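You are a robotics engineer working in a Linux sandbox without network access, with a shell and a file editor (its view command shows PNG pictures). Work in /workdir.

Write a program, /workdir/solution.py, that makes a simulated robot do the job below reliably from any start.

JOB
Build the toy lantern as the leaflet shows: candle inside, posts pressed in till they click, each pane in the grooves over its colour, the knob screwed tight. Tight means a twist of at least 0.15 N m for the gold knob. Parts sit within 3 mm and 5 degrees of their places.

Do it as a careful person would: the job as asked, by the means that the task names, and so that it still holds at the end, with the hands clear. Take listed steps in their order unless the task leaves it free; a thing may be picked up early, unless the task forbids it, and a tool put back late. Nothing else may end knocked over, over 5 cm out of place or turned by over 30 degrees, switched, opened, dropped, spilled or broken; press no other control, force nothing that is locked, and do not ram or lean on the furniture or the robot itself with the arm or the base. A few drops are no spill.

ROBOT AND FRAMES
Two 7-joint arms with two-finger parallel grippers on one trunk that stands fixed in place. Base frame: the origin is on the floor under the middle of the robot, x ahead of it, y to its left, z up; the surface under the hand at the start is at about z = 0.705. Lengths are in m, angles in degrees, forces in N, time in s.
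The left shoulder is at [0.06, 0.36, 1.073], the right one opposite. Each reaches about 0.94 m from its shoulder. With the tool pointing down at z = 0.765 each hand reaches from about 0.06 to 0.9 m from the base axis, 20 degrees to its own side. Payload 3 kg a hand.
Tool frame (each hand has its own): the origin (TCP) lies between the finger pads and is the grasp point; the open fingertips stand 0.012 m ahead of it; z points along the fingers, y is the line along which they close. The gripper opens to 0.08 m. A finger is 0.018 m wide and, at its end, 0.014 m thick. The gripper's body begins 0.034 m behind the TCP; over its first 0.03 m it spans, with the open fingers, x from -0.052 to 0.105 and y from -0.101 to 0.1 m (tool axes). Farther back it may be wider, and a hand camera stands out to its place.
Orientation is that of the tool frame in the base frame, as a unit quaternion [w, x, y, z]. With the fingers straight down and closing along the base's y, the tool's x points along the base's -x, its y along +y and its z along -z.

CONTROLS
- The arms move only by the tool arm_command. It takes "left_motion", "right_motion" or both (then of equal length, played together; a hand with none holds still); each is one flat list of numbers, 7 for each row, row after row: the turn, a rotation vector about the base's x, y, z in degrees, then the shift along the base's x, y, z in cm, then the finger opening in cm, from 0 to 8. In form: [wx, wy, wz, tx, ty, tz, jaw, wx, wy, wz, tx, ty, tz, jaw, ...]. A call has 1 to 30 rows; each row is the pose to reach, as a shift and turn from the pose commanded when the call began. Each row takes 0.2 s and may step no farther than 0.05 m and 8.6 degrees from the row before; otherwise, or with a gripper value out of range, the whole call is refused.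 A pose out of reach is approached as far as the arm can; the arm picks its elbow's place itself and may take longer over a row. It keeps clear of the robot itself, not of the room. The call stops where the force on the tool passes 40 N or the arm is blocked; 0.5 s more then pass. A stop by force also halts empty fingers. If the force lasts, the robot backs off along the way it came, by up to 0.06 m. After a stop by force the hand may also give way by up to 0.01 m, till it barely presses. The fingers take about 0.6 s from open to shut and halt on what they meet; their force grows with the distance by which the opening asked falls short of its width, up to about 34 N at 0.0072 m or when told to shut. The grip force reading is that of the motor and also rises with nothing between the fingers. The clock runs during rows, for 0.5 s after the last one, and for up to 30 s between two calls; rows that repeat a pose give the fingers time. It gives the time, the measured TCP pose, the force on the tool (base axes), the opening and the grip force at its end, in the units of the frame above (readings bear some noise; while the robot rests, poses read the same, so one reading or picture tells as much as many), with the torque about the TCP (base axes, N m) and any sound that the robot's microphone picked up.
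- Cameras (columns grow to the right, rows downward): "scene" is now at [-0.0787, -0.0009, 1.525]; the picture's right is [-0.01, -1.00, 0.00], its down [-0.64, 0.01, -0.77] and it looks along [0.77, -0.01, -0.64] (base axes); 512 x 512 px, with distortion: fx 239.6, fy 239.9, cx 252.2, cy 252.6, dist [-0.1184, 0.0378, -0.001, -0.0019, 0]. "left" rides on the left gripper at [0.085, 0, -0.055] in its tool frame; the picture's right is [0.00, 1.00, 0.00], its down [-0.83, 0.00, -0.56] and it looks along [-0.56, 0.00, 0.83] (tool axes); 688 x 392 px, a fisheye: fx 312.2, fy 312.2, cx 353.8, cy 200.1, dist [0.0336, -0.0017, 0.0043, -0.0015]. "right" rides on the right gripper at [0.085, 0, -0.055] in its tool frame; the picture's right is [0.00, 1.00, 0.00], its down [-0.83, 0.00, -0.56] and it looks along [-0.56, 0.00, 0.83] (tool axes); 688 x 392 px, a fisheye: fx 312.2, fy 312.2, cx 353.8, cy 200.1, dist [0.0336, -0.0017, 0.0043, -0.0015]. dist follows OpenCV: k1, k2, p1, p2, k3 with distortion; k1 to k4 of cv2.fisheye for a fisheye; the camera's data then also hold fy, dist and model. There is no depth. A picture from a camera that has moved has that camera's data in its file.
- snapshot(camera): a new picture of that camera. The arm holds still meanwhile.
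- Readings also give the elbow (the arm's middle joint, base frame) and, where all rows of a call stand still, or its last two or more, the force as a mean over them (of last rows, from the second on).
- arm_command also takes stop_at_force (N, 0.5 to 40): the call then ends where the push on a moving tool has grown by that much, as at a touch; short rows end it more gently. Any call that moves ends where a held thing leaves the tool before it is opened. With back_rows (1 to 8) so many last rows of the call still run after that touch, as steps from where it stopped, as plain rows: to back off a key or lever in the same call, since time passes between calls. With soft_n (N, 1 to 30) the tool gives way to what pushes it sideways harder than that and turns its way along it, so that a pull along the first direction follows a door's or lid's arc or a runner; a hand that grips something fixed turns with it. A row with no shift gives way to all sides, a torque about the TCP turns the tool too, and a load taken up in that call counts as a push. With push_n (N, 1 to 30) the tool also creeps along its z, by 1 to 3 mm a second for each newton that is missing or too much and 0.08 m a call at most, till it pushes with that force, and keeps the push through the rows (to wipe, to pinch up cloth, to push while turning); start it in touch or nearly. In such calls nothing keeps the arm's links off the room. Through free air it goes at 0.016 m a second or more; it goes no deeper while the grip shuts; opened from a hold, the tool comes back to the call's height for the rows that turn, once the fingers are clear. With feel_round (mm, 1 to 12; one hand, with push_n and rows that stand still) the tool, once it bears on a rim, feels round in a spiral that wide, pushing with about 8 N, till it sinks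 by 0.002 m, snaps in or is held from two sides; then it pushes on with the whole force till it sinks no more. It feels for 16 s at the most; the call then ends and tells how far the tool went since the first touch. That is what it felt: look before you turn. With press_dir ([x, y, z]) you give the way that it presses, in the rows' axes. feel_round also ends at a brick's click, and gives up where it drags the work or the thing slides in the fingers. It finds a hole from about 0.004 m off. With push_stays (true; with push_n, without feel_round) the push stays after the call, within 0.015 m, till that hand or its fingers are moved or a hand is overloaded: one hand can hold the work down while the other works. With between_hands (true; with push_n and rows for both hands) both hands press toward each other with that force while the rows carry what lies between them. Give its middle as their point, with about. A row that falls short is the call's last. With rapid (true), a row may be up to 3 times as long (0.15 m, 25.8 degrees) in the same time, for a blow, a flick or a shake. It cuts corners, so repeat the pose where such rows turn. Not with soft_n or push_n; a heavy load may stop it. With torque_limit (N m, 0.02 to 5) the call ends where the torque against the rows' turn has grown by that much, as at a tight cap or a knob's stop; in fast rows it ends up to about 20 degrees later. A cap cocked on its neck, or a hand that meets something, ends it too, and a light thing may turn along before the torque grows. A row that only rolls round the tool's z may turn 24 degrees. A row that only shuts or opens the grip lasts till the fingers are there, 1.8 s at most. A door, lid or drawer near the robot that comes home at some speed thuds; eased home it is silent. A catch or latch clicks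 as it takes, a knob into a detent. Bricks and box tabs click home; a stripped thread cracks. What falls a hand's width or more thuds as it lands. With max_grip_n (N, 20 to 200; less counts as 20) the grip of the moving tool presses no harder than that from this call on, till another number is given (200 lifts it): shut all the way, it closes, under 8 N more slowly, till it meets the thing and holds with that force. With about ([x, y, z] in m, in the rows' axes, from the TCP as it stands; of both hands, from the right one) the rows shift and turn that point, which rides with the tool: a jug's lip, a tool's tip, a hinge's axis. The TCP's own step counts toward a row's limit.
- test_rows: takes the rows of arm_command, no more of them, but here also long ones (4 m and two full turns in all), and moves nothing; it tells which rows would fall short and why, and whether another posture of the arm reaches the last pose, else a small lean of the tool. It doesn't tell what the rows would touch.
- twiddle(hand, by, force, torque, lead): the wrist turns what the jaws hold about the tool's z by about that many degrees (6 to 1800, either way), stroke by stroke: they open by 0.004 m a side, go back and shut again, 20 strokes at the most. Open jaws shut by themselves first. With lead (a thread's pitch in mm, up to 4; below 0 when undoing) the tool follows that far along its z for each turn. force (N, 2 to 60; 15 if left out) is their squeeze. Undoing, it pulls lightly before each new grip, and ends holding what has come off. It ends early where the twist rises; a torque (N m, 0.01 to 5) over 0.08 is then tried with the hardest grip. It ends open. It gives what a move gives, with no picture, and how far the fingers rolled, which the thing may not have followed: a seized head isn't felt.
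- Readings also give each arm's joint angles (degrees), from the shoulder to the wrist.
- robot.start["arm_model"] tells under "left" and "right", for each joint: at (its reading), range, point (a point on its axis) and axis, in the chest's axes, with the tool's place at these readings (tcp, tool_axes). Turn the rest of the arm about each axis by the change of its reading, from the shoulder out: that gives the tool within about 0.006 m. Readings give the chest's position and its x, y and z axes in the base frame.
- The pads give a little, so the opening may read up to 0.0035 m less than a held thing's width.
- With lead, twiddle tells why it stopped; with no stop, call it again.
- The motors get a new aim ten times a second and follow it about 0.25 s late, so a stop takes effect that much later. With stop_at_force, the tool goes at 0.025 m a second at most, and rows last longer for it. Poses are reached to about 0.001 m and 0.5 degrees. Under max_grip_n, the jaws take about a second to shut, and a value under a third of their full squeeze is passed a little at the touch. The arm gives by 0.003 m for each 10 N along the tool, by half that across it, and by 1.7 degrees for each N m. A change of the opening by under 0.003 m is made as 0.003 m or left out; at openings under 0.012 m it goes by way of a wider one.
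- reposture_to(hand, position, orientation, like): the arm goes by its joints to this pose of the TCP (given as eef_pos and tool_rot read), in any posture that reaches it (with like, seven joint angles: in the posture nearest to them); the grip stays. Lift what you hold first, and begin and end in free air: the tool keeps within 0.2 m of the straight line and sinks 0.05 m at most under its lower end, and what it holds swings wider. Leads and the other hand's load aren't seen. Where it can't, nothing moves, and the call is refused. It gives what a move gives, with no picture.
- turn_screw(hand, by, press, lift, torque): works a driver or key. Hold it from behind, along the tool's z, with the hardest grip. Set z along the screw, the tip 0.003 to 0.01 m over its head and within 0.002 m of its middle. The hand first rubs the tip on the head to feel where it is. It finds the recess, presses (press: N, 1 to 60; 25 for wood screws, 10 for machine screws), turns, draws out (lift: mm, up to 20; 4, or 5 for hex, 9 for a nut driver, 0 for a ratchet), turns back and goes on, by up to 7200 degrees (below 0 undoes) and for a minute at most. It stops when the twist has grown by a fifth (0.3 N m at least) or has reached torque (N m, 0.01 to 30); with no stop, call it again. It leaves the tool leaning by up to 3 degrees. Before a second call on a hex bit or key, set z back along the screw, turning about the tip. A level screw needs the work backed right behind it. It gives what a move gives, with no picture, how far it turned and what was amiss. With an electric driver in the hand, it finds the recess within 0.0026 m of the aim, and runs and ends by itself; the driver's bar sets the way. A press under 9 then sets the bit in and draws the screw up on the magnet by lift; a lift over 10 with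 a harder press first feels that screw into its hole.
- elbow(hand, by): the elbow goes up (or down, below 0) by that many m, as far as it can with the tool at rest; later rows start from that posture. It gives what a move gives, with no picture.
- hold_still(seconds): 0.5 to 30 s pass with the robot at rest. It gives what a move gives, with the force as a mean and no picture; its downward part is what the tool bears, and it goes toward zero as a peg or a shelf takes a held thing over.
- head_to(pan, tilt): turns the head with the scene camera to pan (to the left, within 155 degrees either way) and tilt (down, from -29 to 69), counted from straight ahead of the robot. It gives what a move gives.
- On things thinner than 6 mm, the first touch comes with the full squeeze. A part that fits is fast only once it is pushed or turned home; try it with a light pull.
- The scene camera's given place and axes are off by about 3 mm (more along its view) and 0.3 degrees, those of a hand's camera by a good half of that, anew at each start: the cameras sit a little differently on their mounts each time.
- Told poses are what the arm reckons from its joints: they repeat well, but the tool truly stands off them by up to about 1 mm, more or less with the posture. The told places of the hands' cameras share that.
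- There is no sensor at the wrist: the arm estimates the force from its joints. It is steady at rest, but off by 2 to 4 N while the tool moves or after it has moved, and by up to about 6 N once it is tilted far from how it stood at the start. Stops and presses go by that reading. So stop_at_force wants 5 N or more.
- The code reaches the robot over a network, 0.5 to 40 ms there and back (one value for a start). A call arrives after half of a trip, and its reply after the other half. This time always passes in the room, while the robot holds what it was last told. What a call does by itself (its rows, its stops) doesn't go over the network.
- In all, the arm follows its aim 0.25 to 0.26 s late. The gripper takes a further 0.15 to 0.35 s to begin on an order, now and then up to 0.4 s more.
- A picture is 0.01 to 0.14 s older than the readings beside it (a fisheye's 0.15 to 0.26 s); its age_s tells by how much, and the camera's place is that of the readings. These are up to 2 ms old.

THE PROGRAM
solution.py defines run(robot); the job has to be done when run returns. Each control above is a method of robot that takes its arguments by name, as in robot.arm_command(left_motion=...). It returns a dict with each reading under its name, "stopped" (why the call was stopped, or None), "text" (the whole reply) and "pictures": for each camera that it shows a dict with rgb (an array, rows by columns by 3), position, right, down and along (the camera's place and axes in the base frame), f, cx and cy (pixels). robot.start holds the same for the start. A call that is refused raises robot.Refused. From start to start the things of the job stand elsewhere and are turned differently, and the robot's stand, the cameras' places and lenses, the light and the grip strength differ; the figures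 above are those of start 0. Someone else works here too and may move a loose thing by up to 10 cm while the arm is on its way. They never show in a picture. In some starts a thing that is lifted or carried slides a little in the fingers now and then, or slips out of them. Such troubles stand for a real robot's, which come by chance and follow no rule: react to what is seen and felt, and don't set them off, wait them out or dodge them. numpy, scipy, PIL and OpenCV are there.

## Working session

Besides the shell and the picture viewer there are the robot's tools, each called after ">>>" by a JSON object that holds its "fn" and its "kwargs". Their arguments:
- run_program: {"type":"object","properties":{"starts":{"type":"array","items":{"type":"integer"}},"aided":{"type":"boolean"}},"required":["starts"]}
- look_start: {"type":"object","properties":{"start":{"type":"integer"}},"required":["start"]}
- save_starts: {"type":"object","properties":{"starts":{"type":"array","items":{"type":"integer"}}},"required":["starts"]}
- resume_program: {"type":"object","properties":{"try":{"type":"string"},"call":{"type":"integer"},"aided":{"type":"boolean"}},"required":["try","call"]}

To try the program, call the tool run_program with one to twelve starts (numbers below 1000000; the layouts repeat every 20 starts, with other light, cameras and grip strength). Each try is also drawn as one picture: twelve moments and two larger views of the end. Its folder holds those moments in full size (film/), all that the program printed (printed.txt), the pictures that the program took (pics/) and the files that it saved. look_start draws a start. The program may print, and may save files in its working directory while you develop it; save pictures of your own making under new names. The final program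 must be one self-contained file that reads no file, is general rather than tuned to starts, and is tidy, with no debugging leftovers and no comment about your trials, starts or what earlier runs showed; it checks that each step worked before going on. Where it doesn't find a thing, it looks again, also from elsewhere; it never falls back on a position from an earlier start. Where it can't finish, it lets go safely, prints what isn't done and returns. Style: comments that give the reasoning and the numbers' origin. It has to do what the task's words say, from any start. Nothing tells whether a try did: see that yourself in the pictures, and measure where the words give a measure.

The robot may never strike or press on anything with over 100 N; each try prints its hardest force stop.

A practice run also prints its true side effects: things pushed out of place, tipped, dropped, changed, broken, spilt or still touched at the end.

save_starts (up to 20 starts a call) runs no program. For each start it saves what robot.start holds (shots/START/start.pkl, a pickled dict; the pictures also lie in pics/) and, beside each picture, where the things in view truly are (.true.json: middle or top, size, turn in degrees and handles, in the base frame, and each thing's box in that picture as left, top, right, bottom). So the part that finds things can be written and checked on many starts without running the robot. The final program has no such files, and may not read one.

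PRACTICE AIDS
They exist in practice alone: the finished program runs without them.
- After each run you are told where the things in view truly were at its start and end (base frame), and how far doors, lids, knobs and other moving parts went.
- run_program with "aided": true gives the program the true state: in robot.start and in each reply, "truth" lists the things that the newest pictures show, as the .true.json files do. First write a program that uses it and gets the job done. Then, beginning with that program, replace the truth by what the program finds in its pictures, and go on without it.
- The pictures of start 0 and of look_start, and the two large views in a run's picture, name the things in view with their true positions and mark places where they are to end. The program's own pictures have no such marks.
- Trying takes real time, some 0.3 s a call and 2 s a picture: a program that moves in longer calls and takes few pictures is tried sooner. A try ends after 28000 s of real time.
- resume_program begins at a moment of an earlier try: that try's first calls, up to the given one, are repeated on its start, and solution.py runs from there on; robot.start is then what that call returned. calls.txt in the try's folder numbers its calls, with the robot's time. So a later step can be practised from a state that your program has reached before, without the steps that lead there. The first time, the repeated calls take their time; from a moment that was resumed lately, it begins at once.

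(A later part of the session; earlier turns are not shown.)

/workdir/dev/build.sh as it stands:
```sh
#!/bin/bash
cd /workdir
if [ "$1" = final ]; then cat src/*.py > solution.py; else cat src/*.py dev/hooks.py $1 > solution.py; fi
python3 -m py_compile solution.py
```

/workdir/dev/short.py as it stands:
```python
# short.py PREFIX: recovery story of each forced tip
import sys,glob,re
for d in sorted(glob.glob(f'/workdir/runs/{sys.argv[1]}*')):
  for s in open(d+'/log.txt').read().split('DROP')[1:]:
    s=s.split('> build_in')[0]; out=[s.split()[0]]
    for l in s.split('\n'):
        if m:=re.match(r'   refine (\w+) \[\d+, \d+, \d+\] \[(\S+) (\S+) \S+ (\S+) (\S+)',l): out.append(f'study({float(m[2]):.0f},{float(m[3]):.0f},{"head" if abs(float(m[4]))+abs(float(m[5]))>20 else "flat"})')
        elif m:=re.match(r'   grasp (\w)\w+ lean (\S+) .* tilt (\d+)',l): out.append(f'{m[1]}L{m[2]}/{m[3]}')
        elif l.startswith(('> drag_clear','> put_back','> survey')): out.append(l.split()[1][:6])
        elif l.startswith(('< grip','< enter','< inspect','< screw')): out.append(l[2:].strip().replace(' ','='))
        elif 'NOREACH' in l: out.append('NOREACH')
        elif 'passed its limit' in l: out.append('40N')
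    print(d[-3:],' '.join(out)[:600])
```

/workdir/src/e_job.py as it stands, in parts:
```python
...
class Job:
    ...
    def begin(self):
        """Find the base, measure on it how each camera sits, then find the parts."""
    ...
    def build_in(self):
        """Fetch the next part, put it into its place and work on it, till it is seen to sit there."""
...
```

```bash
cd /workdir; python3 dev/short.py 075; python3 dev/t31.py 075 | cut -c1-100; grep "grasp\|put_back" runs/075_start644/log.txt | cut -c1-120; cat dev/e15.py > dev/e18.py; cat >> dev/e18.py <<'EOF'
def _b1(job):
    job.begin(); job.build_in()
Job.build = _b1
EOF
dev/build.sh dev/e18.py
```

```text
075_start644 final rel 2172 51/-318/-0/0.0 50/-318/-0/-0.1 211/-158/-2/-0.4 333/-36/-9/-0.8 333/-36/
   grasp right lean 0 h 0.014 tool [489.8 -8.7 724.2 0.0 0.0 25.0] tilt 0
   grasp right lean 120 h 0.0115 tool [490.5 -13.9 730.6 20.6 -4.8 156.0] tilt 21
> put_back right
   grasp left lean 0 h 0.014 tool [517.3 208.9 728.8 7.1 -3.2 -15.1] tilt 8
   grasp left lean 60 h 0.014 tool [513.8 214.6 734.6 -26.8 -23.3 -21.7] tilt 36
```

>>> {"fn": "run_program", "kwargs": {"starts": [609,619,624,633,616,628], "aided": true}}

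```text
start 609: the program ran to its end; ended at 232 s after 133 calls; force stops 0; side effects: none; picture: runs/076_start609/film.png
truly, at the start (base frame, m): lantern base middle [0.49, 0.024, 0.72], turned 158.0 degrees; toy candle middle [0.366, 0.077, 0.729], turned -43.0 degrees; red picture pane middle [0.581, -0.201, 0.759], turned -91.0 degrees; yellow picture pane middle [0.521, -0.2, 0.759], turned -91.0 degrees; yellow picture pane middle [0.401, -0.198, 0.759], turned -91.0 degrees; red picture pane middle [0.461, -0.199, 0.759], turned -91.0 degrees; square lantern roof middle [0.432, -0.341, 0.758], turned -91.0 degrees; green lantern bead middle [0.344, 0.188, 0.713], turned -86.0 degrees; round lantern roof middle [0.552, -0.388, 0.724], turned 0.0 degrees; lantern post middle [0.555, 0.38, 0.774], turned -90.0 degrees; lantern post middle [0.555, 0.32, 0.774], turned -90.0 degrees; lantern post middle [0.555, 0.26, 0.774], turned -90.0 degrees; lantern post middle [0.555, 0.2, 0.774], turned -90.0 degrees; gold knob middle [0.4, 0.261, 0.721], turned 132.0 degrees; lantern leaflet middle [0.762, 0.169, 0.838], turned -85.0 degrees; tray of lantern posts middle [0.495, 0.29, 0.715], turned -90.0 degrees
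truly, at the end (base frame, m): lantern base middle [0.49, 0.024, 0.72], turned 155.0 degrees; toy candle middle [0.49, 0.024, 0.753], turned 7.0 degrees; red picture pane middle [0.581, -0.201, 0.759], turned -91.0 degrees; yellow picture pane middle [0.521, -0.2, 0.759], turned -91.0 degrees; yellow picture pane middle [0.401, -0.198, 0.759], turned -91.0 degrees; red picture pane middle [0.461, -0.199, 0.759], turned -91.0 degrees; square lantern roof middle [0.432, -0.341, 0.758], turned -91.0 degrees; green lantern bead middle [0.344, 0.188, 0.713], turned -86.0 degrees; round lantern roof middle [0.552, -0.388, 0.724], turned 0.0 degrees; lantern post middle [0.555, 0.38, 0.774], turned -90.0 degrees; lantern post middle [0.555, 0.32, 0.774], turned -90.0 degrees; lantern post middle [0.555, 0.26, 0.774], turned -90.0 degrees; lantern post middle [0.555, 0.2, 0.774], turned -90.0 degrees; gold knob middle [0.4, 0.261, 0.721], turned 132.0 degrees; tray of lantern posts middle [0.495, 0.29, 0.715], turned -90.0 degrees; tray of lantern panes middle [0.489, -0.28, 0.716], turned -91.0 degrees
truly, parts that move: left birch drawer slides from 0 (shut) to 304 (open) mm: 0 at the start, 0 to 0 on the way, 0 at the end
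The candle slipped out of the fingers.
The candle is not seen in its place: looking for it.
The lantern is built and its knob is tight.

start 619: the program ran to its end; ended at 300 s after 175 calls; force stops 0; side effects: none; picture: runs/076_start619/film.png
truly, at the start (base frame, m): lantern base middle [0.716, -0.075, 0.72], turned 7.0 degrees; toy candle middle [0.588, -0.059, 0.729], turned 53.0 degrees; red picture pane middle [0.733, -0.251, 0.759], turned -91.0 degrees; yellow picture pane middle [0.673, -0.25, 0.759], turned -91.0 degrees; yellow picture pane middle [0.553, -0.248, 0.759], turned -91.0 degrees; red picture pane middle [0.613, -0.249, 0.759], turned -91.0 degrees; square lantern roof middle [0.584, -0.39, 0.758], turned -91.0 degrees; green lantern bead middle [0.625, 0.319, 0.718], turned -31.0 degrees; round lantern roof middle [0.72, -0.385, 0.724], turned -91.0 degrees; lantern post middle [0.705, 0.33, 0.774], turned -90.0 degrees; lantern post middle [0.705, 0.27, 0.774], turned -90.0 degrees; lantern post middle [0.705, 0.21, 0.774], turned -90.0 degrees; lantern post middle [0.705, 0.15, 0.774], turned -90.0 degrees; gold knob middle [0.528, 0.176, 0.721], turned 91.0 degrees; tray of lantern posts middle [0.645, 0.24, 0.715], turned -90.0 degrees; tray of lantern panes middle [0.641, -0.329, 0.716], turned -91.0 degrees
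truly, at the end (base frame, m): lantern base middle [0.71, -0.071, 0.72], turned 5.0 degrees; toy candle middle [0.71, -0.07, 0.753], turned -76.0 degrees; red picture pane middle [0.733, -0.251, 0.759], turned -91.0 degrees; yellow picture pane middle [0.673, -0.25, 0.759], turned -91.0 degrees; yellow picture pane middle [0.553, -0.248, 0.759], turned -91.0 degrees; red picture pane middle [0.613, -0.249, 0.759], turned -91.0 degrees; square lantern roof middle [0.584, -0.39, 0.758], turned -91.0 degrees; green lantern bead middle [0.625, 0.319, 0.718], turned -31.0 degrees; round lantern roof middle [0.72, -0.385, 0.724], turned -91.0 degrees; lantern post middle [0.705, 0.33, 0.774], turned -90.0 degrees; lantern post middle [0.705, 0.27, 0.774], turned -90.0 degrees; lantern post middle [0.705, 0.21, 0.774], turned -90.0 degrees; lantern post middle [0.705, 0.15, 0.774], turned -90.0 degrees; gold knob middle [0.528, 0.176, 0.721], turned 91.0 degrees; tray of lantern panes middle [0.641, -0.329, 0.716], turned -91.0 degrees; tray of lantern posts middle [0.645, 0.24, 0.715], turned -90.0 degrees
truly, parts that move: left birch drawer slides from 0 (shut) to 304 (open) mm: 0 at the start, 0 to 0 on the way, 0 at the end
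The candle slipped out of the fingers.
The candle is not seen in its place: looking for it.
The candle is set down again.
Looking for the candle again.
The lantern is built and its knob is tight.

start 624: the program ran to its end; ended at 397 s after 229 calls; force stops 0; side effects: none; picture: runs/076_start624/film.png
truly, at the start (base frame, m): lantern base middle [0.661, -0.03, 0.72], turned 102.0 degrees; toy candle middle [0.582, 0.346, 0.734], turned -83.0 degrees; red picture pane middle [0.682, -0.26, 0.759], turned -90.0 degrees; yellow picture pane middle [0.622, -0.26, 0.759], turned -90.0 degrees; yellow picture pane middle [0.502, -0.26, 0.759], turned -90.0 degrees; red picture pane middle [0.562, -0.26, 0.759], turned -90.0 degrees; square lantern roof middle [0.534, -0.402, 0.758], turned -90.0 degrees; green lantern bead middle [0.507, 0.451, 0.713], turned 124.0 degrees; round lantern roof middle [0.676, -0.373, 0.724], turned -42.0 degrees; lantern post middle [0.665, 0.315, 0.774], turned -88.0 degrees; lantern post middle [0.667, 0.255, 0.774], turned -88.0 degrees; lantern post middle [0.669, 0.195, 0.774], turned -88.0 degrees; lantern post middle [0.671, 0.135, 0.774], turned -88.0 degrees; gold knob middle [0.462, 0.0, 0.716], turned 81.0 degrees; tray of lantern panes middle [0.59, -0.34, 0.716], turned -90.0 degrees; tray of lantern posts middle [0.608, 0.223, 0.715], turned -88.0 degrees
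truly, at the end (base frame, m): lantern base middle [0.661, -0.03, 0.72], turned 102.0 degrees; toy candle middle [0.661, -0.03, 0.753], turned 62.0 degrees; red picture pane middle [0.682, -0.26, 0.759], turned -90.0 degrees; yellow picture pane middle [0.622, -0.26, 0.759], turned -90.0 degrees; yellow picture pane middle [0.502, -0.26, 0.759], turned -90.0 degrees; red picture pane middle [0.562, -0.26, 0.759], turned -90.0 degrees; square lantern roof middle [0.534, -0.402, 0.758], turned -90.0 degrees; green lantern bead middle [0.507, 0.451, 0.713], turned 124.0 degrees; round lantern roof middle [0.676, -0.373, 0.724], turned -42.0 degrees; lantern post middle [0.665, 0.315, 0.774], turned -88.0 degrees; lantern post middle [0.667, 0.255, 0.774], turned -88.0 degrees; lantern post middle [0.669, 0.195, 0.774], turned -88.0 degrees; lantern post middle [0.671, 0.135, 0.774], turned -88.0 degrees; gold knob middle [0.462, 0.0, 0.716], turned 81.0 degrees; tray of lantern panes middle [0.59, -0.34, 0.716], turned -90.0 degrees; tray of lantern posts middle [0.608, 0.223, 0.715], turned -88.0 degrees
truly, parts that move: top grey drawer slides from 0 (shut) to 296 (open) mm: 0 at the start, 0 to 0 on the way, 0 at the end; left birch drawer slides from 0 (shut) to 304 (open) mm: 0 at the start, 0 to 0 on the way, 0 at the end
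The candle slipped out of the fingers.
The candle is not seen in its place: looking for it.
The candle is set down again.
The candle is set down again.
The candle is set down again.
Looking for the candle again.
The lantern is built and its knob is tight.

start 633: the program ran to its end; ended at 206 s after 129 calls; force stops 0; side effects: none; picture: runs/076_start633/film.png
truly, at the start (base frame, m): lantern base middle [0.706, -0.01, 0.72], turned 65.0 degrees; toy candle middle [0.474, 0.184, 0.729], turned -95.0 degrees; red picture pane middle [0.732, -0.21, 0.759], turned -90.0 degrees; yellow picture pane middle [0.672, -0.21, 0.759], turned -90.0 degrees; yellow picture pane middle [0.552, -0.21, 0.759], turned -90.0 degrees; red picture pane middle [0.612, -0.21, 0.759], turned -90.0 degrees; square lantern roof middle [0.584, -0.352, 0.758], turned -90.0 degrees; green lantern bead middle [0.638, 0.219, 0.718], turned -48.0 degrees; round lantern roof middle [0.72, -0.345, 0.724], turned -90.0 degrees; lantern post middle [0.705, 0.38, 0.774], turned -90.0 degrees; lantern post middle [0.705, 0.32, 0.774], turned -90.0 degrees; lantern post middle [0.705, 0.26, 0.774], turned -90.0 degrees; lantern post middle [0.705, 0.2, 0.774], turned -90.0 degrees; gold knob middle [0.502, 0.004, 0.716], turned 107.0 degrees; tray of lantern panes middle [0.64, -0.29, 0.716], turned -90.0 degrees; tray of lantern posts middle [0.645, 0.29, 0.715], turned -90.0 degrees
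truly, at the end (base frame, m): lantern base middle [0.706, -0.01, 0.72], turned 65.0 degrees; toy candle middle [0.707, -0.009, 0.753], turned -125.0 degrees; red picture pane middle [0.732, -0.21, 0.759], turned -90.0 degrees; yellow picture pane middle [0.672, -0.21, 0.759], turned -90.0 degrees; yellow picture pane middle [0.552, -0.21, 0.759], turned -90.0 degrees; red picture pane middle [0.612, -0.21, 0.759], turned -90.0 degrees; square lantern roof middle [0.584, -0.352, 0.758], turned -90.0 degrees; green lantern bead middle [0.638, 0.219, 0.718], turned -48.0 degrees; round lantern roof middle [0.72, -0.345, 0.724], turned -90.0 degrees; lantern post middle [0.705, 0.38, 0.774], turned -90.0 degrees; lantern post middle [0.705, 0.32, 0.774], turned -90.0 degrees; lantern post middle [0.705, 0.26, 0.774], turned -90.0 degrees; lantern post middle [0.705, 0.2, 0.774], turned -90.0 degrees; gold knob middle [0.502, 0.004, 0.716], turned 107.0 degrees; tray of lantern panes middle [0.64, -0.29, 0.716], turned -90.0 degrees; tray of lantern posts middle [0.645, 0.29, 0.715], turned -90.0 degrees
truly, parts that move: left birch drawer slides from 0 (shut) to 304 (open) mm: 0 at the start, 0 to 0 on the way, 0 at the end
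The candle slipped out of the fingers.
The candle is not seen in its place: looking for it.
The lantern is built and its knob is tight.

start 616: the program ran to its end; ended at 214 s after 128 calls; force stops 0; side effects: none; picture: runs/076_start616/film.png
truly, at the start (base frame, m): lantern base middle [0.489, 0.038, 0.72], turned 100.0 degrees; toy candle middle [0.427, 0.42, 0.734], turned -61.0 degrees; red picture pane middle [0.532, -0.16, 0.759], turned -90.0 degrees; yellow picture pane middle [0.472, -0.16, 0.759], turned -90.0 degrees; yellow picture pane middle [0.352, -0.16, 0.759], turned -90.0 degrees; red picture pane middle [0.412, -0.16, 0.759], turned -90.0 degrees; square lantern roof middle [0.384, -0.302, 0.758], turned -90.0 degrees; green lantern bead middle [0.328, 0.441, 0.718], turned 60.0 degrees; round lantern roof middle [0.503, -0.317, 0.724], turned 88.0 degrees; lantern post middle [0.505, 0.43, 0.774], turned -90.0 degrees; lantern post middle [0.505, 0.37, 0.774], turned -90.0 degrees; lantern post middle [0.505, 0.31, 0.774], turned -90.0 degrees; lantern post middle [0.505, 0.25, 0.774], turned -90.0 degrees; gold knob middle [0.339, 0.072, 0.716], turned -163.0 degrees; blue stacking ring middle [0.635, -0.12, 0.714], turned -90.0 degrees; red cube block middle [0.68, -0.19, 0.721], turned -90.0 degrees
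truly, at the end (base frame, m): lantern base middle [0.489, 0.038, 0.72], turned 100.0 degrees; toy candle middle [0.49, 0.038, 0.753], turned -92.0 degrees; red picture pane middle [0.532, -0.16, 0.759], turned -90.0 degrees; yellow picture pane middle [0.472, -0.16, 0.759], turned -90.0 degrees; yellow picture pane middle [0.352, -0.16, 0.759], turned -90.0 degrees; red picture pane middle [0.412, -0.16, 0.759], turned -90.0 degrees; square lantern roof middle [0.384, -0.302, 0.758], turned -90.0 degrees; green lantern bead middle [0.328, 0.441, 0.718], turned 60.0 degrees; round lantern roof middle [0.503, -0.317, 0.724], turned 88.0 degrees; lantern post middle [0.505, 0.43, 0.774], turned -90.0 degrees; lantern post middle [0.505, 0.37, 0.774], turned -90.0 degrees; lantern post middle [0.505, 0.31, 0.774], turned -90.0 degrees; lantern post middle [0.505, 0.25, 0.774], turned -90.0 degrees; gold knob middle [0.339, 0.072, 0.716], turned -163.0 degrees; tray of lantern posts middle [0.445, 0.34, 0.715], turned -90.0 degrees; glockenspiel mallet middle [0.562, -0.52, 0.713], turned -90.0 degrees
truly, parts that move: shape sorter lid turns from 0 (shut) to 115 (open) degrees: -0 at the start, -0 to -0 on the way, -0 at the end; left birch drawer slides from 0 (shut) to 304 (open) mm: 0 at the start, 0 to 0 on the way, 0 at the end; top grey drawer slides from 0 (shut) to 296 (open) mm: 0 at the start, 0 to 0 on the way, 0 at the end
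The candle slipped out of the fingers.
The candle is not seen in its place: looking for it.
The lantern is built and its knob is tight.

start 628: the program ran to its end; ended at 218 s after 133 calls; force stops 0; side effects: none; picture: runs/076_start628/film.png
truly, at the start (base frame, m): lantern base middle [0.603, -0.046, 0.72], turned 29.0 degrees; toy candle middle [0.513, 0.317, 0.734], turned 29.0 degrees; red picture pane middle [0.632, -0.26, 0.759], turned -90.0 degrees; yellow picture pane middle [0.572, -0.26, 0.759], turned -90.0 degrees; yellow picture pane middle [0.452, -0.26, 0.759], turned -90.0 degrees; red picture pane middle [0.512, -0.26, 0.759], turned -90.0 degrees; square lantern roof middle [0.484, -0.402, 0.758], turned -90.0 degrees; green lantern bead middle [0.451, -0.047, 0.713], turned -166.0 degrees; round lantern roof middle [0.62, -0.395, 0.724], turned -90.0 degrees; lantern post middle [0.605, 0.33, 0.774], turned -90.0 degrees; lantern post middle [0.605, 0.27, 0.774], turned -90.0 degrees; lantern post middle [0.605, 0.21, 0.774], turned -90.0 degrees; lantern post middle [0.605, 0.15, 0.774], turned -90.0 degrees; gold knob middle [0.55, 0.42, 0.716], turned 53.0 degrees; tray of lantern panes middle [0.54, -0.34, 0.716], turned -90.0 degrees; lantern leaflet middle [0.819, 0.142, 0.838], turned -90.0 degrees
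truly, at the end (base frame, m): lantern base middle [0.603, -0.046, 0.72], turned 29.0 degrees; toy candle middle [0.604, -0.046, 0.753], turned 32.0 degrees; red picture pane middle [0.632, -0.26, 0.759], turned -90.0 degrees; yellow picture pane middle [0.572, -0.26, 0.759], turned -90.0 degrees; yellow picture pane middle [0.452, -0.26, 0.759], turned -90.0 degrees; red picture pane middle [0.512, -0.26, 0.759], turned -90.0 degrees; square lantern roof middle [0.484, -0.402, 0.758], turned -90.0 degrees; green lantern bead middle [0.451, -0.047, 0.713], turned -166.0 degrees; round lantern roof middle [0.62, -0.395, 0.724], turned -90.0 degrees; lantern post middle [0.605, 0.33, 0.774], turned -90.0 degrees; lantern post middle [0.605, 0.27, 0.774], turned -90.0 degrees; lantern post middle [0.605, 0.21, 0.774], turned -90.0 degrees; lantern post middle [0.605, 0.15, 0.774], turned -90.0 degrees; gold knob middle [0.55, 0.42, 0.716], turned 53.0 degrees; tray of lantern panes middle [0.54, -0.34, 0.716], turned -90.0 degrees; tray of lantern posts middle [0.545, 0.24, 0.715], turned -90.0 degrees
truly, parts that move: top grey drawer slides from 0 (shut) to 296 (open) mm: 0 at the start, 0 to 0 on the way, 0 at the end; left birch drawer slides from 0 (shut) to 304 (open) mm: 0 at the start, 0 to 0 on the way, 0 at the end
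The candle slipped out of the fingers.
The candle is not seen in its place: looking for it.
The lantern is built and its knob is tight.
```

```bash
cd /workdir; python3 dev/short.py 076; sed -n 1,136p src/a_geom.py
```

```text
609 candle survey study(416,196,flat) lL-45/45 grip=True NOREACH enter=True inspect=0.2
616 candle survey study(383,403,flat) lL-45/45 grip=True enter=True inspect=0.3
619 candle survey study(551,146,flat) rL75/21 grip=True put_ba survey rL0/0 grip=True enter=True inspect=0.6
624 candle survey study(552,296,flat) lL-45/47 grip=True NOREACH put_ba lL60/30 grip=True enter=False put_ba lL75/15 grip=True put_ba survey rL0/0 grip=True enter=True inspect=0.6
628 candle survey study(515,275,flat) lL-45/47 grip=True enter=True inspect=0.1
633 candle survey study(551,213,flat) lL-45/47 grip=True enter=True inspect=0.2
"""Builds the toy lantern in the leaflet's order: candle, posts, panes, square roof, bead, round roof, knob.

The hand cameras survey the table, and every part is located by fitting its outline to the pictures.
For each step the hand and grasp are chosen that have most room, both at the part and at its seat. The
lantern and the grip are measured anew on the way, the part is felt into place, and a last look checks
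that it sits. A part that was moved or has dropped is sought again, drawn clear of what is in the
fingers' way and, if it has toppled, passed to the other hand to bring it upright.
"""
import contextlib
import functools
import itertools

import cv2
import numpy as np
from scipy.spatial import ConvexHull
from scipy.spatial.transform import Rotation

MM = 0.001
UP = np.array([0.0, 0.0, 1.0])
DOWN = np.diag([-1.0, 1.0, -1.0])  # the tool's axes with the fingers down, closing along y
TABLE_Z = 0.705
WOOD = (0.13, 0.36)  # log ratios red/green and green/blue of table and trays, against the gripper's grey
CAMERA_IN_TOOL = np.array([0.085, 0.0, -0.055])


# ---------------------------------------------------------------- poses (4 x 4 matrices)

def turn(x=0.0, y=0.0, z=0.0):
    """Rotation matrix of a rotation vector given in degrees."""
    return cv2.Rodrigues(np.radians([x, y, z]).astype(float))[0]


def turn_of(rotation):
    """Rotation vector, in degrees, of a rotation matrix."""
    return Rotation.from_matrix(rotation).as_rotvec(degrees=True)


def pose(position=(0, 0, 0), rotation=np.eye(3)):
    matrix = np.eye(4)
    matrix[:3, :3] = rotation
    matrix[:3, 3] = position
    return matrix


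def nudge(six):
    """Pose of three shifts (m) and three turns (degrees)."""
    return pose(six[:3], turn(*six[3:]))


def inverse(matrix):
    return pose(-matrix[:3, :3].T @ matrix[:3, 3], matrix[:3, :3].T)


def carry(matrix, points):
    return np.asarray(points, float) @ matrix[:3, :3].T + matrix[:3, 3]


def shifted(matrix, shift):
    """The pose moved along the base's axes."""
    return pose(matrix[:3, 3] + shift, matrix[:3, :3])


def yaw_of(matrix):
    return np.degrees(np.arctan2(matrix[1, 0], matrix[0, 0]))


def tilt_of(matrix):
    return np.degrees(np.arccos(np.clip(matrix[2, 2], -1, 1)))


def apart(one, other):
    """The distance between two poses, seen from above."""
    return np.linalg.norm((one - other)[:2, 3])


def alike(one, other, distance, degrees=np.inf):
    change = inverse(one) @ other
    return np.linalg.norm(change[:3, 3]) < distance and np.linalg.norm(turn_of(change[:3, :3])) < degrees


def wrap(angle, period=360.0):
    return (angle + period / 2) % period - period / 2


def unit(vector):
    vector = np.asarray(vector, float)
    return vector / (np.linalg.norm(vector, axis=-1, keepdims=True) + 1e-12)


# ---------------------------------------------------------------- shapes

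class Piece:
    """A convex piece of one colour, from its corner points in mm."""

    def __init__(self, colour, points):
        self.colour = colour
        self.points = np.asarray(points, float) * MM
        self.faces = np.unique(ConvexHull(self.points).equations.round(9), axis=0)

    def distance(self, points):
        """How far points lie outside the piece (below 0: inside); too short off its corners."""
        return (points @ self.faces[:, :3].T + self.faces[:, 3]).max(axis=-1)

    def blocks(self, eye, points, margin, beyond):
        """Which sight lines from eye to points pass through the piece, grown by margin.

        With beyond, a hit behind the point counts too."""
        normals = self.faces[:, :3]
        slack = margin - self.faces[:, 3] - normals @ eye
        rate = (points - eye) @ normals.T
        reach = slack / np.where(np.abs(rate) < 1e-12, 1e-12, rate)
        enter = np.where(rate < 0, reach, 0).max(axis=1)
        leave = np.where(rate >= 0, reach, np.inf).min(axis=1)
        return (enter < leave) & (beyond | (enter < 1))


def box(colour, xs, ys, zs):
    return Piece(colour, [(x, y, z) for x in xs for y in ys for z in zs])


def lathe(colour, *rings):
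    """A round piece through the given (radius, height) rings."""
    angles = np.linspace(0, 2 * np.pi, 32, endpoint=False)
    return Piece(colour, [(r * np.cos(a), r * np.sin(a), z) for r, z in rings for a in angles])


def fingers(opening):
    """The gripper's body, drawn generously, and both fingers in the tool frame, as things that hide the view."""
    pieces = [box("hand", (-52, 45), (-101, 101), (-64, -34))]
    for side in (-1, 1):
        y = opening / MM / 2
        pieces.append(box("hand", (-10, 10), (side * (y - 1), side * (y + 15)), (-12, 12.5)))
        pieces.append(Piece("hand", [(x, side * (y + dy), z) for x in (-12, 12) for dy, z in
                                     ((5, -8), (16, -2), (22, -36), (48, -36), (42, -20))]))
    return pieces
```

```bash
cd /workdir; sed -n 136,419p src/a_geom.py; cat src/b_parts.py
```

```text
# ---------------------------------------------------------------- pictures

def ramp(value, low, high):
    return np.clip((value - low) / (high - low), 0, 1)


class View:
    """One picture of a hand's camera, with the lens and the camera's told place."""

    def __init__(self, picture, opening, mount):
        axes = np.array([picture["right"], picture["down"], picture["along"]], float).T
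        self.told = pose(picture["position"], Rotation.from_matrix(axes).as_matrix())
        self.focal = np.array([picture["f"], picture["fy"]], float)
        self.centre = np.array([picture["cx"], picture["cy"]], float)
        self.lens = np.array(picture["dist"], float)
        self.set_mount(mount)
        self.tool = self.told @ inverse(TOLD_MOUNT)
        self.hand = [(piece, self.tool) for piece in fingers(opening)]
        # The gripper's grey body fills the two lower corners of every picture: dividing by it
        # takes out exposure and colour cast.
        rgb = picture["rgb"].astype(np.float32) + 2
        grey = np.median(np.concatenate([rgb[-14:-2, 30:70], rgb[-14:-2, -58:-28]], 1), (0, 1))
        self.rgb = cv2.GaussianBlur(rgb / grey.astype(np.float32), (0, 0), 0.6)
        self.rgb *= self.tint()
        self.masks = {}

    def tint(self):
        """The factors that give the table's wood its usual colour: a window's light may fall on it
        and not on the gripper."""
        steps = np.linspace(-0.25, 0.25, 41)
        points = np.dstack(np.meshgrid(self.eye[0] + steps, self.eye[1] + steps, [TABLE_Z])).reshape(-1, 3)
        pixels = self.project(points)
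        logs = np.log(sample(self.rgb, pixels[None])[0][self.within(pixels) & ~self.hidden(points, ())])
        off = -np.diff(logs, axis=1) - WOOD
        off = off[(np.linalg.norm(off, axis=1) < 0.3) & (logs.max(axis=1) > -1.1)]
        red, blue = np.median(off, axis=0) if len(off) > 50 else (0, 0)
        return np.exp([-red, 0, blue]).astype(np.float32)

    def set_mount(self, mount):
        self.camera = self.told @ nudge(mount)
        self.eye = self.camera[:3, 3]

    def mask(self, colour):
        """How much (0 to 1) each pixel is of this colour.

        The limits, in log ratios, run halfway between the wood and each paint."""
        if colour not in self.masks:
            logs = np.log(cv2.GaussianBlur(self.rgb, (0, 0), 0.7))
            rg, gb = logs[..., 0] - logs[..., 1], logs[..., 1] - logs[..., 2]
            light = logs.max(axis=2)
            lit = ramp(light, -1.7, -1.3)
            if colour == "red":
                mask = ramp(rg - 0.6 * gb, 0.12, 0.32) * lit
            elif colour == "yellow":
                mask = ramp(gb, 0.58, 0.78) * ramp(rg, -0.15, 0) * ramp(rg, 0.75, 0.55) * lit
            elif colour == "green":
                mask = ramp(rg, -0.2, -0.45) * ramp(gb, 0.15, 0.35) * lit
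            elif colour == "white":
                mask = ramp(gb + rg, 0.40, 0.27) * ramp(gb, -0.3, -0.15) * ramp(light, -1, -0.7)
            elif colour == "black":  # darker and bluer than all round it: shaded wood is as dark as a post's glossy side
                around = cv2.morphologyEx(light, cv2.MORPH_CLOSE, np.ones((61, 61)))
                mask = ramp(around - light - gb, -0.15, 1.1) * ramp(np.hypot(rg, gb), 1.0, 0.75)
            else:  # a pane: red and yellow, the one printed on the other
                mask = np.maximum(self.mask("red"), ramp(gb + rg, 0.85, 1.05) * ramp(rg, -0.15, 0) * lit)
            self.masks[colour] = mask.astype(np.float32)
        return self.masks[colour]

    def project(self, points, camera=None):
        """Pixels of base-frame points (cv2.fisheye's model)."""
        camera = self.camera if camera is None else camera
        local = (np.asarray(points, float) - camera[:3, 3]) @ camera[:3, :3]
        radius = np.hypot(local[..., 0], local[..., 1]) + 1e-12
        angle = np.minimum(np.arctan2(radius, local[..., 2]), 1.5)
        bent = angle * np.polyval([*self.lens[::-1], 1], angle ** 2)
        return local[..., :2] * (bent / radius)[..., None] * self.focal + self.centre

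    def within(self, pixels, border=4):
        """Which pixels lie in the picture and inside the lens's dark rim (1.08 f from the middle)."""
        height, width = self.rgb.shape[:2]
        inside = (pixels > border).all(-1) & (pixels < np.array([width, height]) - 1 - border).all(-1)
        return inside & (np.linalg.norm((pixels - self.centre) / self.focal, axis=-1) < 1.08)

    def hidden(self, points, others, colour=None):
        """Which points are hidden by the hand or other pieces, or lie before their own colour."""
        result = np.zeros(len(points), bool)
        for piece, place in [*self.hand, *others]:
            back = inverse(place)
            same = piece.colour == colour or (colour == "pane" and piece.colour == "red")
            result |= piece.blocks(carry(back, self.eye), carry(back, points), 0.5 * MM, same)
        return result


def sample(image, pixels):
    pixels = pixels.astype(np.float32)
    return cv2.remap(image, pixels[..., 0], pixels[..., 1], cv2.INTER_LINEAR,
                     borderMode=cv2.BORDER_REPLICATE)


# The hand cameras look 34.17 degrees (0.5617 : 0.8273) off the tool's z, toward the fingers.
TOLD_MOUNT = pose(CAMERA_IN_TOOL, turn(y=-34.17) @ turn(z=90))


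# ---------------------------------------------------------------- fitting shapes to pictures

def outline(view, piece, place, spacing=3.0):
    """Points on the piece's outline (own frame), their pixels and outward directions."""
    world = carry(place, piece.points)
    sight = unit(world - view.eye)
    ahead = unit(sight.mean(axis=0))
    across = unit(np.cross(ahead, view.camera[:3, 1]))
    flat = sight @ np.array([across, np.cross(ahead, across)]).T / np.maximum(sight @ ahead, 0.05)[:, None]
    ring = cv2.convexHull((flat * 1000).astype(np.float32), returnPoints=False)[:, 0]
    ring = np.append(ring, ring[0])
    along = np.append(0, np.cumsum(np.linalg.norm(np.diff(sight[ring], axis=0), axis=1)))
    stops = np.linspace(0, along[-1], int(np.clip(along[-1] * view.focal[0] / spacing, 12, 150)), endpoint=False)
    edge = np.searchsorted(along, stops, side="right") - 1
    share = ((stops - along[edge]) / np.diff(along)[edge])[:, None]
    start, end = piece.points[ring[edge]], piece.points[ring[edge + 1]]
    points = start + share * (end - start)
    pixels = view.project(carry(place, points))
    tangent = unit(view.project(carry(place, points + 0.01 * (end - start))) - pixels)
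    normal = tangent[:, ::-1] * [1, -1]
    inward = view.project(carry(place, points + 0.01 * (piece.points.mean(axis=0) - points))) - pixels
    normal *= -np.sign((normal * inward).sum(axis=1))[:, None]
    return points, pixels, normal


def match_edges(view, shape, place, reach, others):
    """For each visible outline point, the nearby pixel where its colour really ends."""
    found = []
    steps = np.arange(-reach - 3.5, reach + 3.6, 0.5)
    for piece in shape:
        if piece.colour is None:
            continue
        points, pixels, normal = outline(view, piece, place)
        rest = [(other, place) for other in shape if other is not piece]
        keep = view.within(pixels) & ~view.hidden(carry(place, points), [*rest, *others], piece.colour)
        if not keep.any():
            continue
        points, pixels, normal = points[keep], pixels[keep], normal[keep]
        line = pixels[:, None] + steps[:, None] * normal[:, None]
        side = (normal[:, ::-1] * [1, -1])[:, None]
        colours = sum(sample(view.rgb, line + k * side) for k in (-1, 0, 1)) / 3
        inside = sample(view.mask(piece.colour), line)
        slope = np.linalg.norm(colours[:, 2:] - colours[:, :-2], axis=2)[:, 5:-5]
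        own = np.maximum(inside[:, 1:-13], inside[:, 4:-10])
        beyond = np.minimum(inside[:, 10:-4], inside[:, 13:-1])
        peak = (slope[:, 1:-1] >= slope[:, :-2]) & (slope[:, 1:-1] > slope[:, 2:])
        change = np.maximum(own - beyond, 0)
        merit = peak * change * slope[:, 1:-1] * np.exp(-0.7 * (steps[7:-7] / reach) ** 2)
        rows, best = np.arange(len(points)), merit.argmax(axis=1)
        before, top, after = (slope[rows, best + k] for k in range(3))
        fine = np.clip(0.5 * (before - after) / np.minimum(before - 2 * top + after, -1e-9), -1, 1)
        offset = steps[7:-7][best] + 0.5 * fine
        good = (merit[rows, best] > 0) & (change[rows, best] > 0.3)
        found.append(np.column_stack([points, pixels + offset[:, None] * normal, normal, good]))
    return np.concatenate(found) if found else np.zeros((0, 8))


def misses(view, edges, place, camera=None):
    """Distances in pixels, across the outline, from the model's points to the edges found."""
    return ((view.project(carry(place, edges[:, :3]), camera) - edges[:, 3:5]) * edges[:, 5:7]).sum(axis=1)


def robust_solve(residuals, x, spread, scale):
    """Gauss-Newton with Cauchy weights; spread is each unknown's expected size (0 fixes it).

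    Neighbouring edge points err together, so each counts as if it were 1 px uncertain."""
    free = np.flatnonzero(spread)
    x = x.copy()
    for _ in range(4):
        now = residuals(x)
        slopes = np.column_stack([(residuals(x + 1e-3 * spread * (np.arange(len(x)) == k)) - now) * 1e3
                                  for k in free])
        weighted = slopes.T / (1 + (now / scale) ** 2)
        x[free] -= spread[free] * np.linalg.solve(weighted @ slopes + np.eye(len(free)),
                                                  weighted @ now + x[free] / spread[free])
    return x


def fit(shape, guess, views, spread, reaches=(12, 6, 3, 2), others=()):
    """Refine a pose on the pictures' edges. Returns it with the share of the outline that fits.

    spread: how far the guess may be off along (mm) and about (degrees) the part's own axes."""
    spread = np.array(spread, float) * [MM, MM, MM, 1, 1, 1]
    x = np.zeros(6)
    for reach in reaches:
        every = [match_edges(view, shape, guess @ nudge(x), reach, others) for view in views]
        edges = [each[each[:, 7] > 0] for each in every]
        if sum(map(len, edges)) < 8:
            return guess, 0.0

        def residuals(six):
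            place = guess @ nudge(six)
            return np.concatenate([misses(view, each, place) for view, each in zip(views, edges)])

        x = robust_solve(residuals, x, spread, reach / 4)
    return guess @ nudge(x), (np.abs(residuals(x)) < 1.2).sum() / sum(map(len, every))


# ---------------------------------------------------------------- searching

GRID = 4 * MM  # three to four pixels in the pictures taken from survey height
TABLE_CELLS = np.arange(0.20, 0.86, GRID), np.arange(-0.66, 0.70, GRID)


def sighted(view, known):
    """The pixels that show neither the lens's rim nor the gripper nor one of the known pieces."""
    height, width = view.rgb.shape[:2]
    free = view.within(np.dstack(np.meshgrid(np.arange(width), np.arange(height))), 1).astype(np.float32)
    for piece, place in [*view.hand, *known]:
        cv2.fillPoly(free, [outline(view, piece, place)[1].round().astype(np.int32)], 0)
    return free


def cast(views, colour, heights, known=()):
    """How much of this colour the views show, in the mean, in each cell over the table at these heights."""
    cells = np.dstack(np.meshgrid(*TABLE_CELLS, [0.0], indexing="ij")).reshape(*map(len, TABLE_CELLS), 3)
    total, seen = np.zeros((2, *cells.shape[:2], len(heights)), np.float32)
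    for view in views:
        clear = sighted(view, known)
        for level, height in enumerate(heights):
            pixels = view.project(cells + height * UP)
            weight = sample(clear, pixels)
            total[..., level] += weight * sample(view.mask(colour), pixels)
            seen[..., level] += weight
    return total / np.maximum(seen, 1)


def candidates(shape, views, height, rotations, count, known=()):
    """The poses at this height that look most like the shape, best first.

    The views' colours are cast onto level slices through the shape; a pose scores by how much
    more of the right colour lies inside the shape than in a band round it."""
    steps = np.arange(-24, 25) * GRID  # wide enough for the square roof's corners
    stencil = np.dstack(np.meshgrid(steps, steps, [0.0], indexing="ij")).reshape(49, 49, 3)
    scores = np.zeros((len(rotations), *map(len, TABLE_CELLS)), np.float32)
    colours = {piece.colour for piece in shape} - {None}
    for colour in colours:
        pieces = [piece for piece in shape if piece.colour == colour]
        tall = np.concatenate([piece.points for piece in pieces]) @ rotations[0][2]
        levels = np.linspace(tall.min(), tall.max(), int(np.clip(np.ptp(tall) / (6 * MM), 1, 5)) + 2)[1:-1]
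        slices = np.moveaxis(cast(views, colour, height + levels, known), 2, 0)
        for score, rotation in zip(scores, rotations):
            gap = np.array([np.min([piece.distance((stencil + level * UP) @ rotation) for piece in pieces], axis=0)
                            for level in levels])
            inside, band = gap < 1.5 * MM, (gap > 4 * MM) & (gap < 12 * MM)
            for picture, kernel in zip(slices, inside / inside.sum() - band / band.sum()):
                score += cv2.filter2D(picture, -1, kernel / len(colours), borderType=cv2.BORDER_CONSTANT)
    best, which = scores.max(axis=0), scores.argmax(axis=0)
    peaks = np.argwhere((best == cv2.dilate(best, np.ones((11, 11)))) & (best > 0.08))
    peaks = sorted(map(tuple, peaks), key=lambda peak: -best[peak])[:count]
    return [pose([TABLE_CELLS[0][i], TABLE_CELLS[1][j], height], rotations[which[i, j]]) for i, j in peaks]


def tumbled(piece, now, before, count):
    """Like candidates, for a block at any tilt and up to 0.14 m over the table.

    now and before are views, each with the pieces known in them. Only other colour counts, and only where
    it is new. Of 2000 random turns one lies within about 8 degrees of the block's."""
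    margin = 24  # cells, enough for half a pane's diagonal and its band
    now, before = (cast(views, piece.colour, TABLE_Z + GRID * np.arange(35), known) ** 2 for views, known in (now, before))
    volume = np.pad(np.maximum(now - before, 0), margin)
    seeds = 2 * np.argwhere(cv2.blur(volume, (5, 5))[::2, ::2, ::2] > 0.15)
    centres = np.array([TABLE_CELLS[0][0], TABLE_CELLS[1][0], TABLE_Z]) + (seeds - margin) * GRID
    middle, half = piece.points.mean(axis=0), np.ptp(piece.points, axis=0) / 2
    random = np.random.default_rng(0)
    points = random.uniform(-1, 1, (4000, 3)) * (half + 12 * MM)
    points = points[(np.abs(points) > half - 10 * MM).sum(axis=1) > 1]  # near the edges: a print covers the middle
    gap = piece.distance(points + middle)
    points = np.concatenate([points[gap < 0][:50], points[gap > 6 * MM][:70]])
    weights = np.repeat([1 / 50, -1 / 70], [50, 70]).astype(np.float32)
    strides = np.array(volume.strides) // volume.itemsize
    rotations = Rotation.from_quat(random.normal(size=(2000, 4))).as_matrix()
    scores = np.array([volume.take((seeds @ strides)[:, None] + (points @ each.T / GRID).round().astype(int) @ strides)
                       @ weights for each in rotations])
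    best, which, places = scores.max(axis=0), scores.argmax(axis=0), []
    while len(places) < count and best.max(initial=0) > 0.08:
        seed = best.argmax()
        places.append(pose(centres[seed], rotations[which[seed]]) @ pose(-middle))
        best[np.linalg.norm(centres - centres[seed], axis=1) < 15 * MM] = 0
    return places


# ---------------------------------------------------------------- the parts
# Sizes in mm, measured in calibrated close-up pictures. Each part's origin is the middle of the
# face that it stands on (the base's: of its top face), with z up.

TRAY_Z = TABLE_Z + 5 * MM
BASE_Z = TABLE_Z + 24 * MM
RACK_Z = TABLE_Z + 21 * MM
FLOORS = (TABLE_Z, TRAY_Z)
CORNERS = [(-1, -1), (1, -1), (1, 1), (-1, 1)]


class Kind:
    """A kind of part and how it is handled. Lengths are given in mm.

    period: the turn about z after which it looks the same (0: round); floors: heights that it may
    stand at; grasp: the TCP's height over its origin; width: between the shut fingers; lean: how far
    the tool can lean against it without touching it elsewhere; entry: its height over its seat at
    which it meets its hole, groove or rod; short: how far over its seat it is let go."""

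    def __init__(self, name, shape, period=0, floors=FLOORS, grasp=0, width=0, lean=60, entry=0, short=0):
        self.name, self.shape, self.period, self.floors, self.lean = name, shape, period, floors, lean
        self.grasp, self.width, self.entry, self.short = grasp * MM, width * MM, entry * MM, short * MM
        self.points = np.concatenate([piece.points for piece in shape])
        self.top = self.points[:, 2].max()
        self.middle = pose(shape[0].points[:, 2].max() / 2 * UP)
        self.twins = (self,)  # the kinds of the same shape
        corners = shape[0].points
        points = np.random.default_rng(0).uniform(corners.min(axis=0), corners.max(axis=0), (1000, 3))
        self.cloud = points[shape[0].distance(points) < 0]  # throughout its first piece


BASE = Kind("base", [piece for s in (-1, 1) for piece in (box("red", (-30, 30), (s * 31, s * 53), (0, 0.01)),
                                                          box("yellow", (s * 31, s * 53), (-30, 30), (0, 0.01)))]
            + [box(None, (-60, 60), (-60, 60), (-24, -3)), lathe(None, (22.5, 0), (22.5, 6))],
            period=180, floors=(BASE_Z,))
CANDLE = Kind("candle", [lathe("white", (18, 0), (18, 28.5), (16.7, 29.7)),
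                         lathe("yellow", (2.5, 30), (4.6, 35), (0.5, 48))], grasp=22, width=35.5, entry=6)
POST = Kind("post", [box("black", (-8.8, 8.8), (-8.8, 8.8), (0.2, 99.8)), lathe(None, (3.5, 100), (3.5, 108)),
                     box(None, (-4.5, 4.5), (-4.5, 4.5), (-12, 0))],
            period=90, floors=(RACK_Z,), grasp=82, width=18, lean=45, entry=12)
RED_PANE, YELLOW_PANE = (Kind(colour + " pane", [box("pane", (-36.5, 36.5), (-2, 2), (0, 98))], period=180,
                              floors=(TRAY_Z,), grasp=80, width=4, lean=30, entry=100)
                         for colour in ("red", "yellow"))
ROOF = Kind("square roof", [Piece("red", [(a * r, b * r, z) for a, b in CORNERS for r, z in ((62, 0), (62, 10), (15, 30))]),
                            lathe("red", (15, 30), (15, 42)), lathe(None, (4, 42), (4, 97))],
            period=90, grasp=70, width=8, lean=30, entry=8)
# The rod's tip would meet the gripper before the bead is home: it slides the last 8 mm by itself.
BEAD = Kind("bead", [lathe("green", (12, 0), (14, 2), (14, 14), (12, 16))], grasp=16, width=27, entry=55, short=8)
ROUND_ROOF = Kind("round roof", [lathe("red", (38, 3), (12, 18)), lathe("red", (12, 18), (12, 28))],
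                  grasp=32, width=23, lean=45, entry=39)
KNOB = Kind("knob", [lathe("yellow", (13.1, 0.5), (14, 4), (14, 14), (11.2, 19), (7.5, 21.5), (3, 23))],
            grasp=14, width=27.5, entry=11)
PANES = RED_PANE.twins = YELLOW_PANE.twins = (RED_PANE, YELLOW_PANE)


def seat(x, y, z, yaw=0):
    return pose(np.array([x, y, z]) * MM, turn(z=yaw))


# The leaflet's steps in its order, each with the part's place on the base. The base's red fields
# lie at its y = 42 and -42 mm, the yellow ones at its x.
STEPS = [(CANDLE, seat(0, 0, 0)),
         *[(POST, seat(42 * a, 42 * b, 0)) for a, b in CORNERS],
         (RED_PANE, seat(0, 42, 0)), (RED_PANE, seat(0, -42, 0)),
         (YELLOW_PANE, seat(42, 0, 0, 90)), (YELLOW_PANE, seat(-42, 0, 0, 90)),
         (ROOF, seat(0, 0, 100)), (BEAD, seat(0, 0, 142)), (ROUND_ROOF, seat(0, 0, 158)), (KNOB, seat(0, 0, 186))]


def tray(middle):
    """The rim of a tray (300 x 270 mm, 17 mm high) round this middle."""
    x, y = middle
    return [box(None, (x + s * 130, x + s * 135), (y - 150, y + 150), (0, 17)) for s in (-1, 1)] + \
           [box(None, (x - 135, x + 135), (y + s * 145, y + s * 150), (0, 17)) for s in (-1, 1)]


# Each tray with its rack, from the middle of the row of parts that stands in it.
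POST_TRAY = tray((-60, 0)) + [box(None, (-20, 20), (-118, 118), (0, 20))]
PANE_TRAY = tray((0, -80)) + [box(None, (x - 8, x + 8), (-32, 32), (0, 23)) for x in (-90, -30, 30, 90)]
# The leaflet, 420 mm wide, leans back on its stand by 28 degrees; from the middle of its lower edge.
LEAFLET = [Piece("white", [(x + 0.53 * z, y, z) for x in (0, 2) for y in (-210, 210) for z in (0, 265)])]


def moved(shape, place):
    """The shape's pieces, set at this pose."""
    return [Piece(piece.colour, carry(place, piece.points) / MM) for piece in shape]


def placed(shape, place):
    return [(piece, place) for piece in shape]
```

```bash
cd /workdir; cat dev/build.sh; dev/build.sh final; cp solution.py old/solution_077.py; rm -rf old/src_077; cp -r src old/src_077; wc solution.py; python3 -c "import ast;ast.parse(open('solution.py').read())"; grep -n "truth\|open(\|pickle\|imwrite\|\.save(" solution.py | head
```

```text
#!/bin/bash
cd /workdir
if [ "$1" = final ]; then cat src/*.py > solution.py; else cat src/*.py dev/hooks.py $1 > solution.py; fi
python3 -m py_compile solution.py
  1972  13631 104601 solution.py
```

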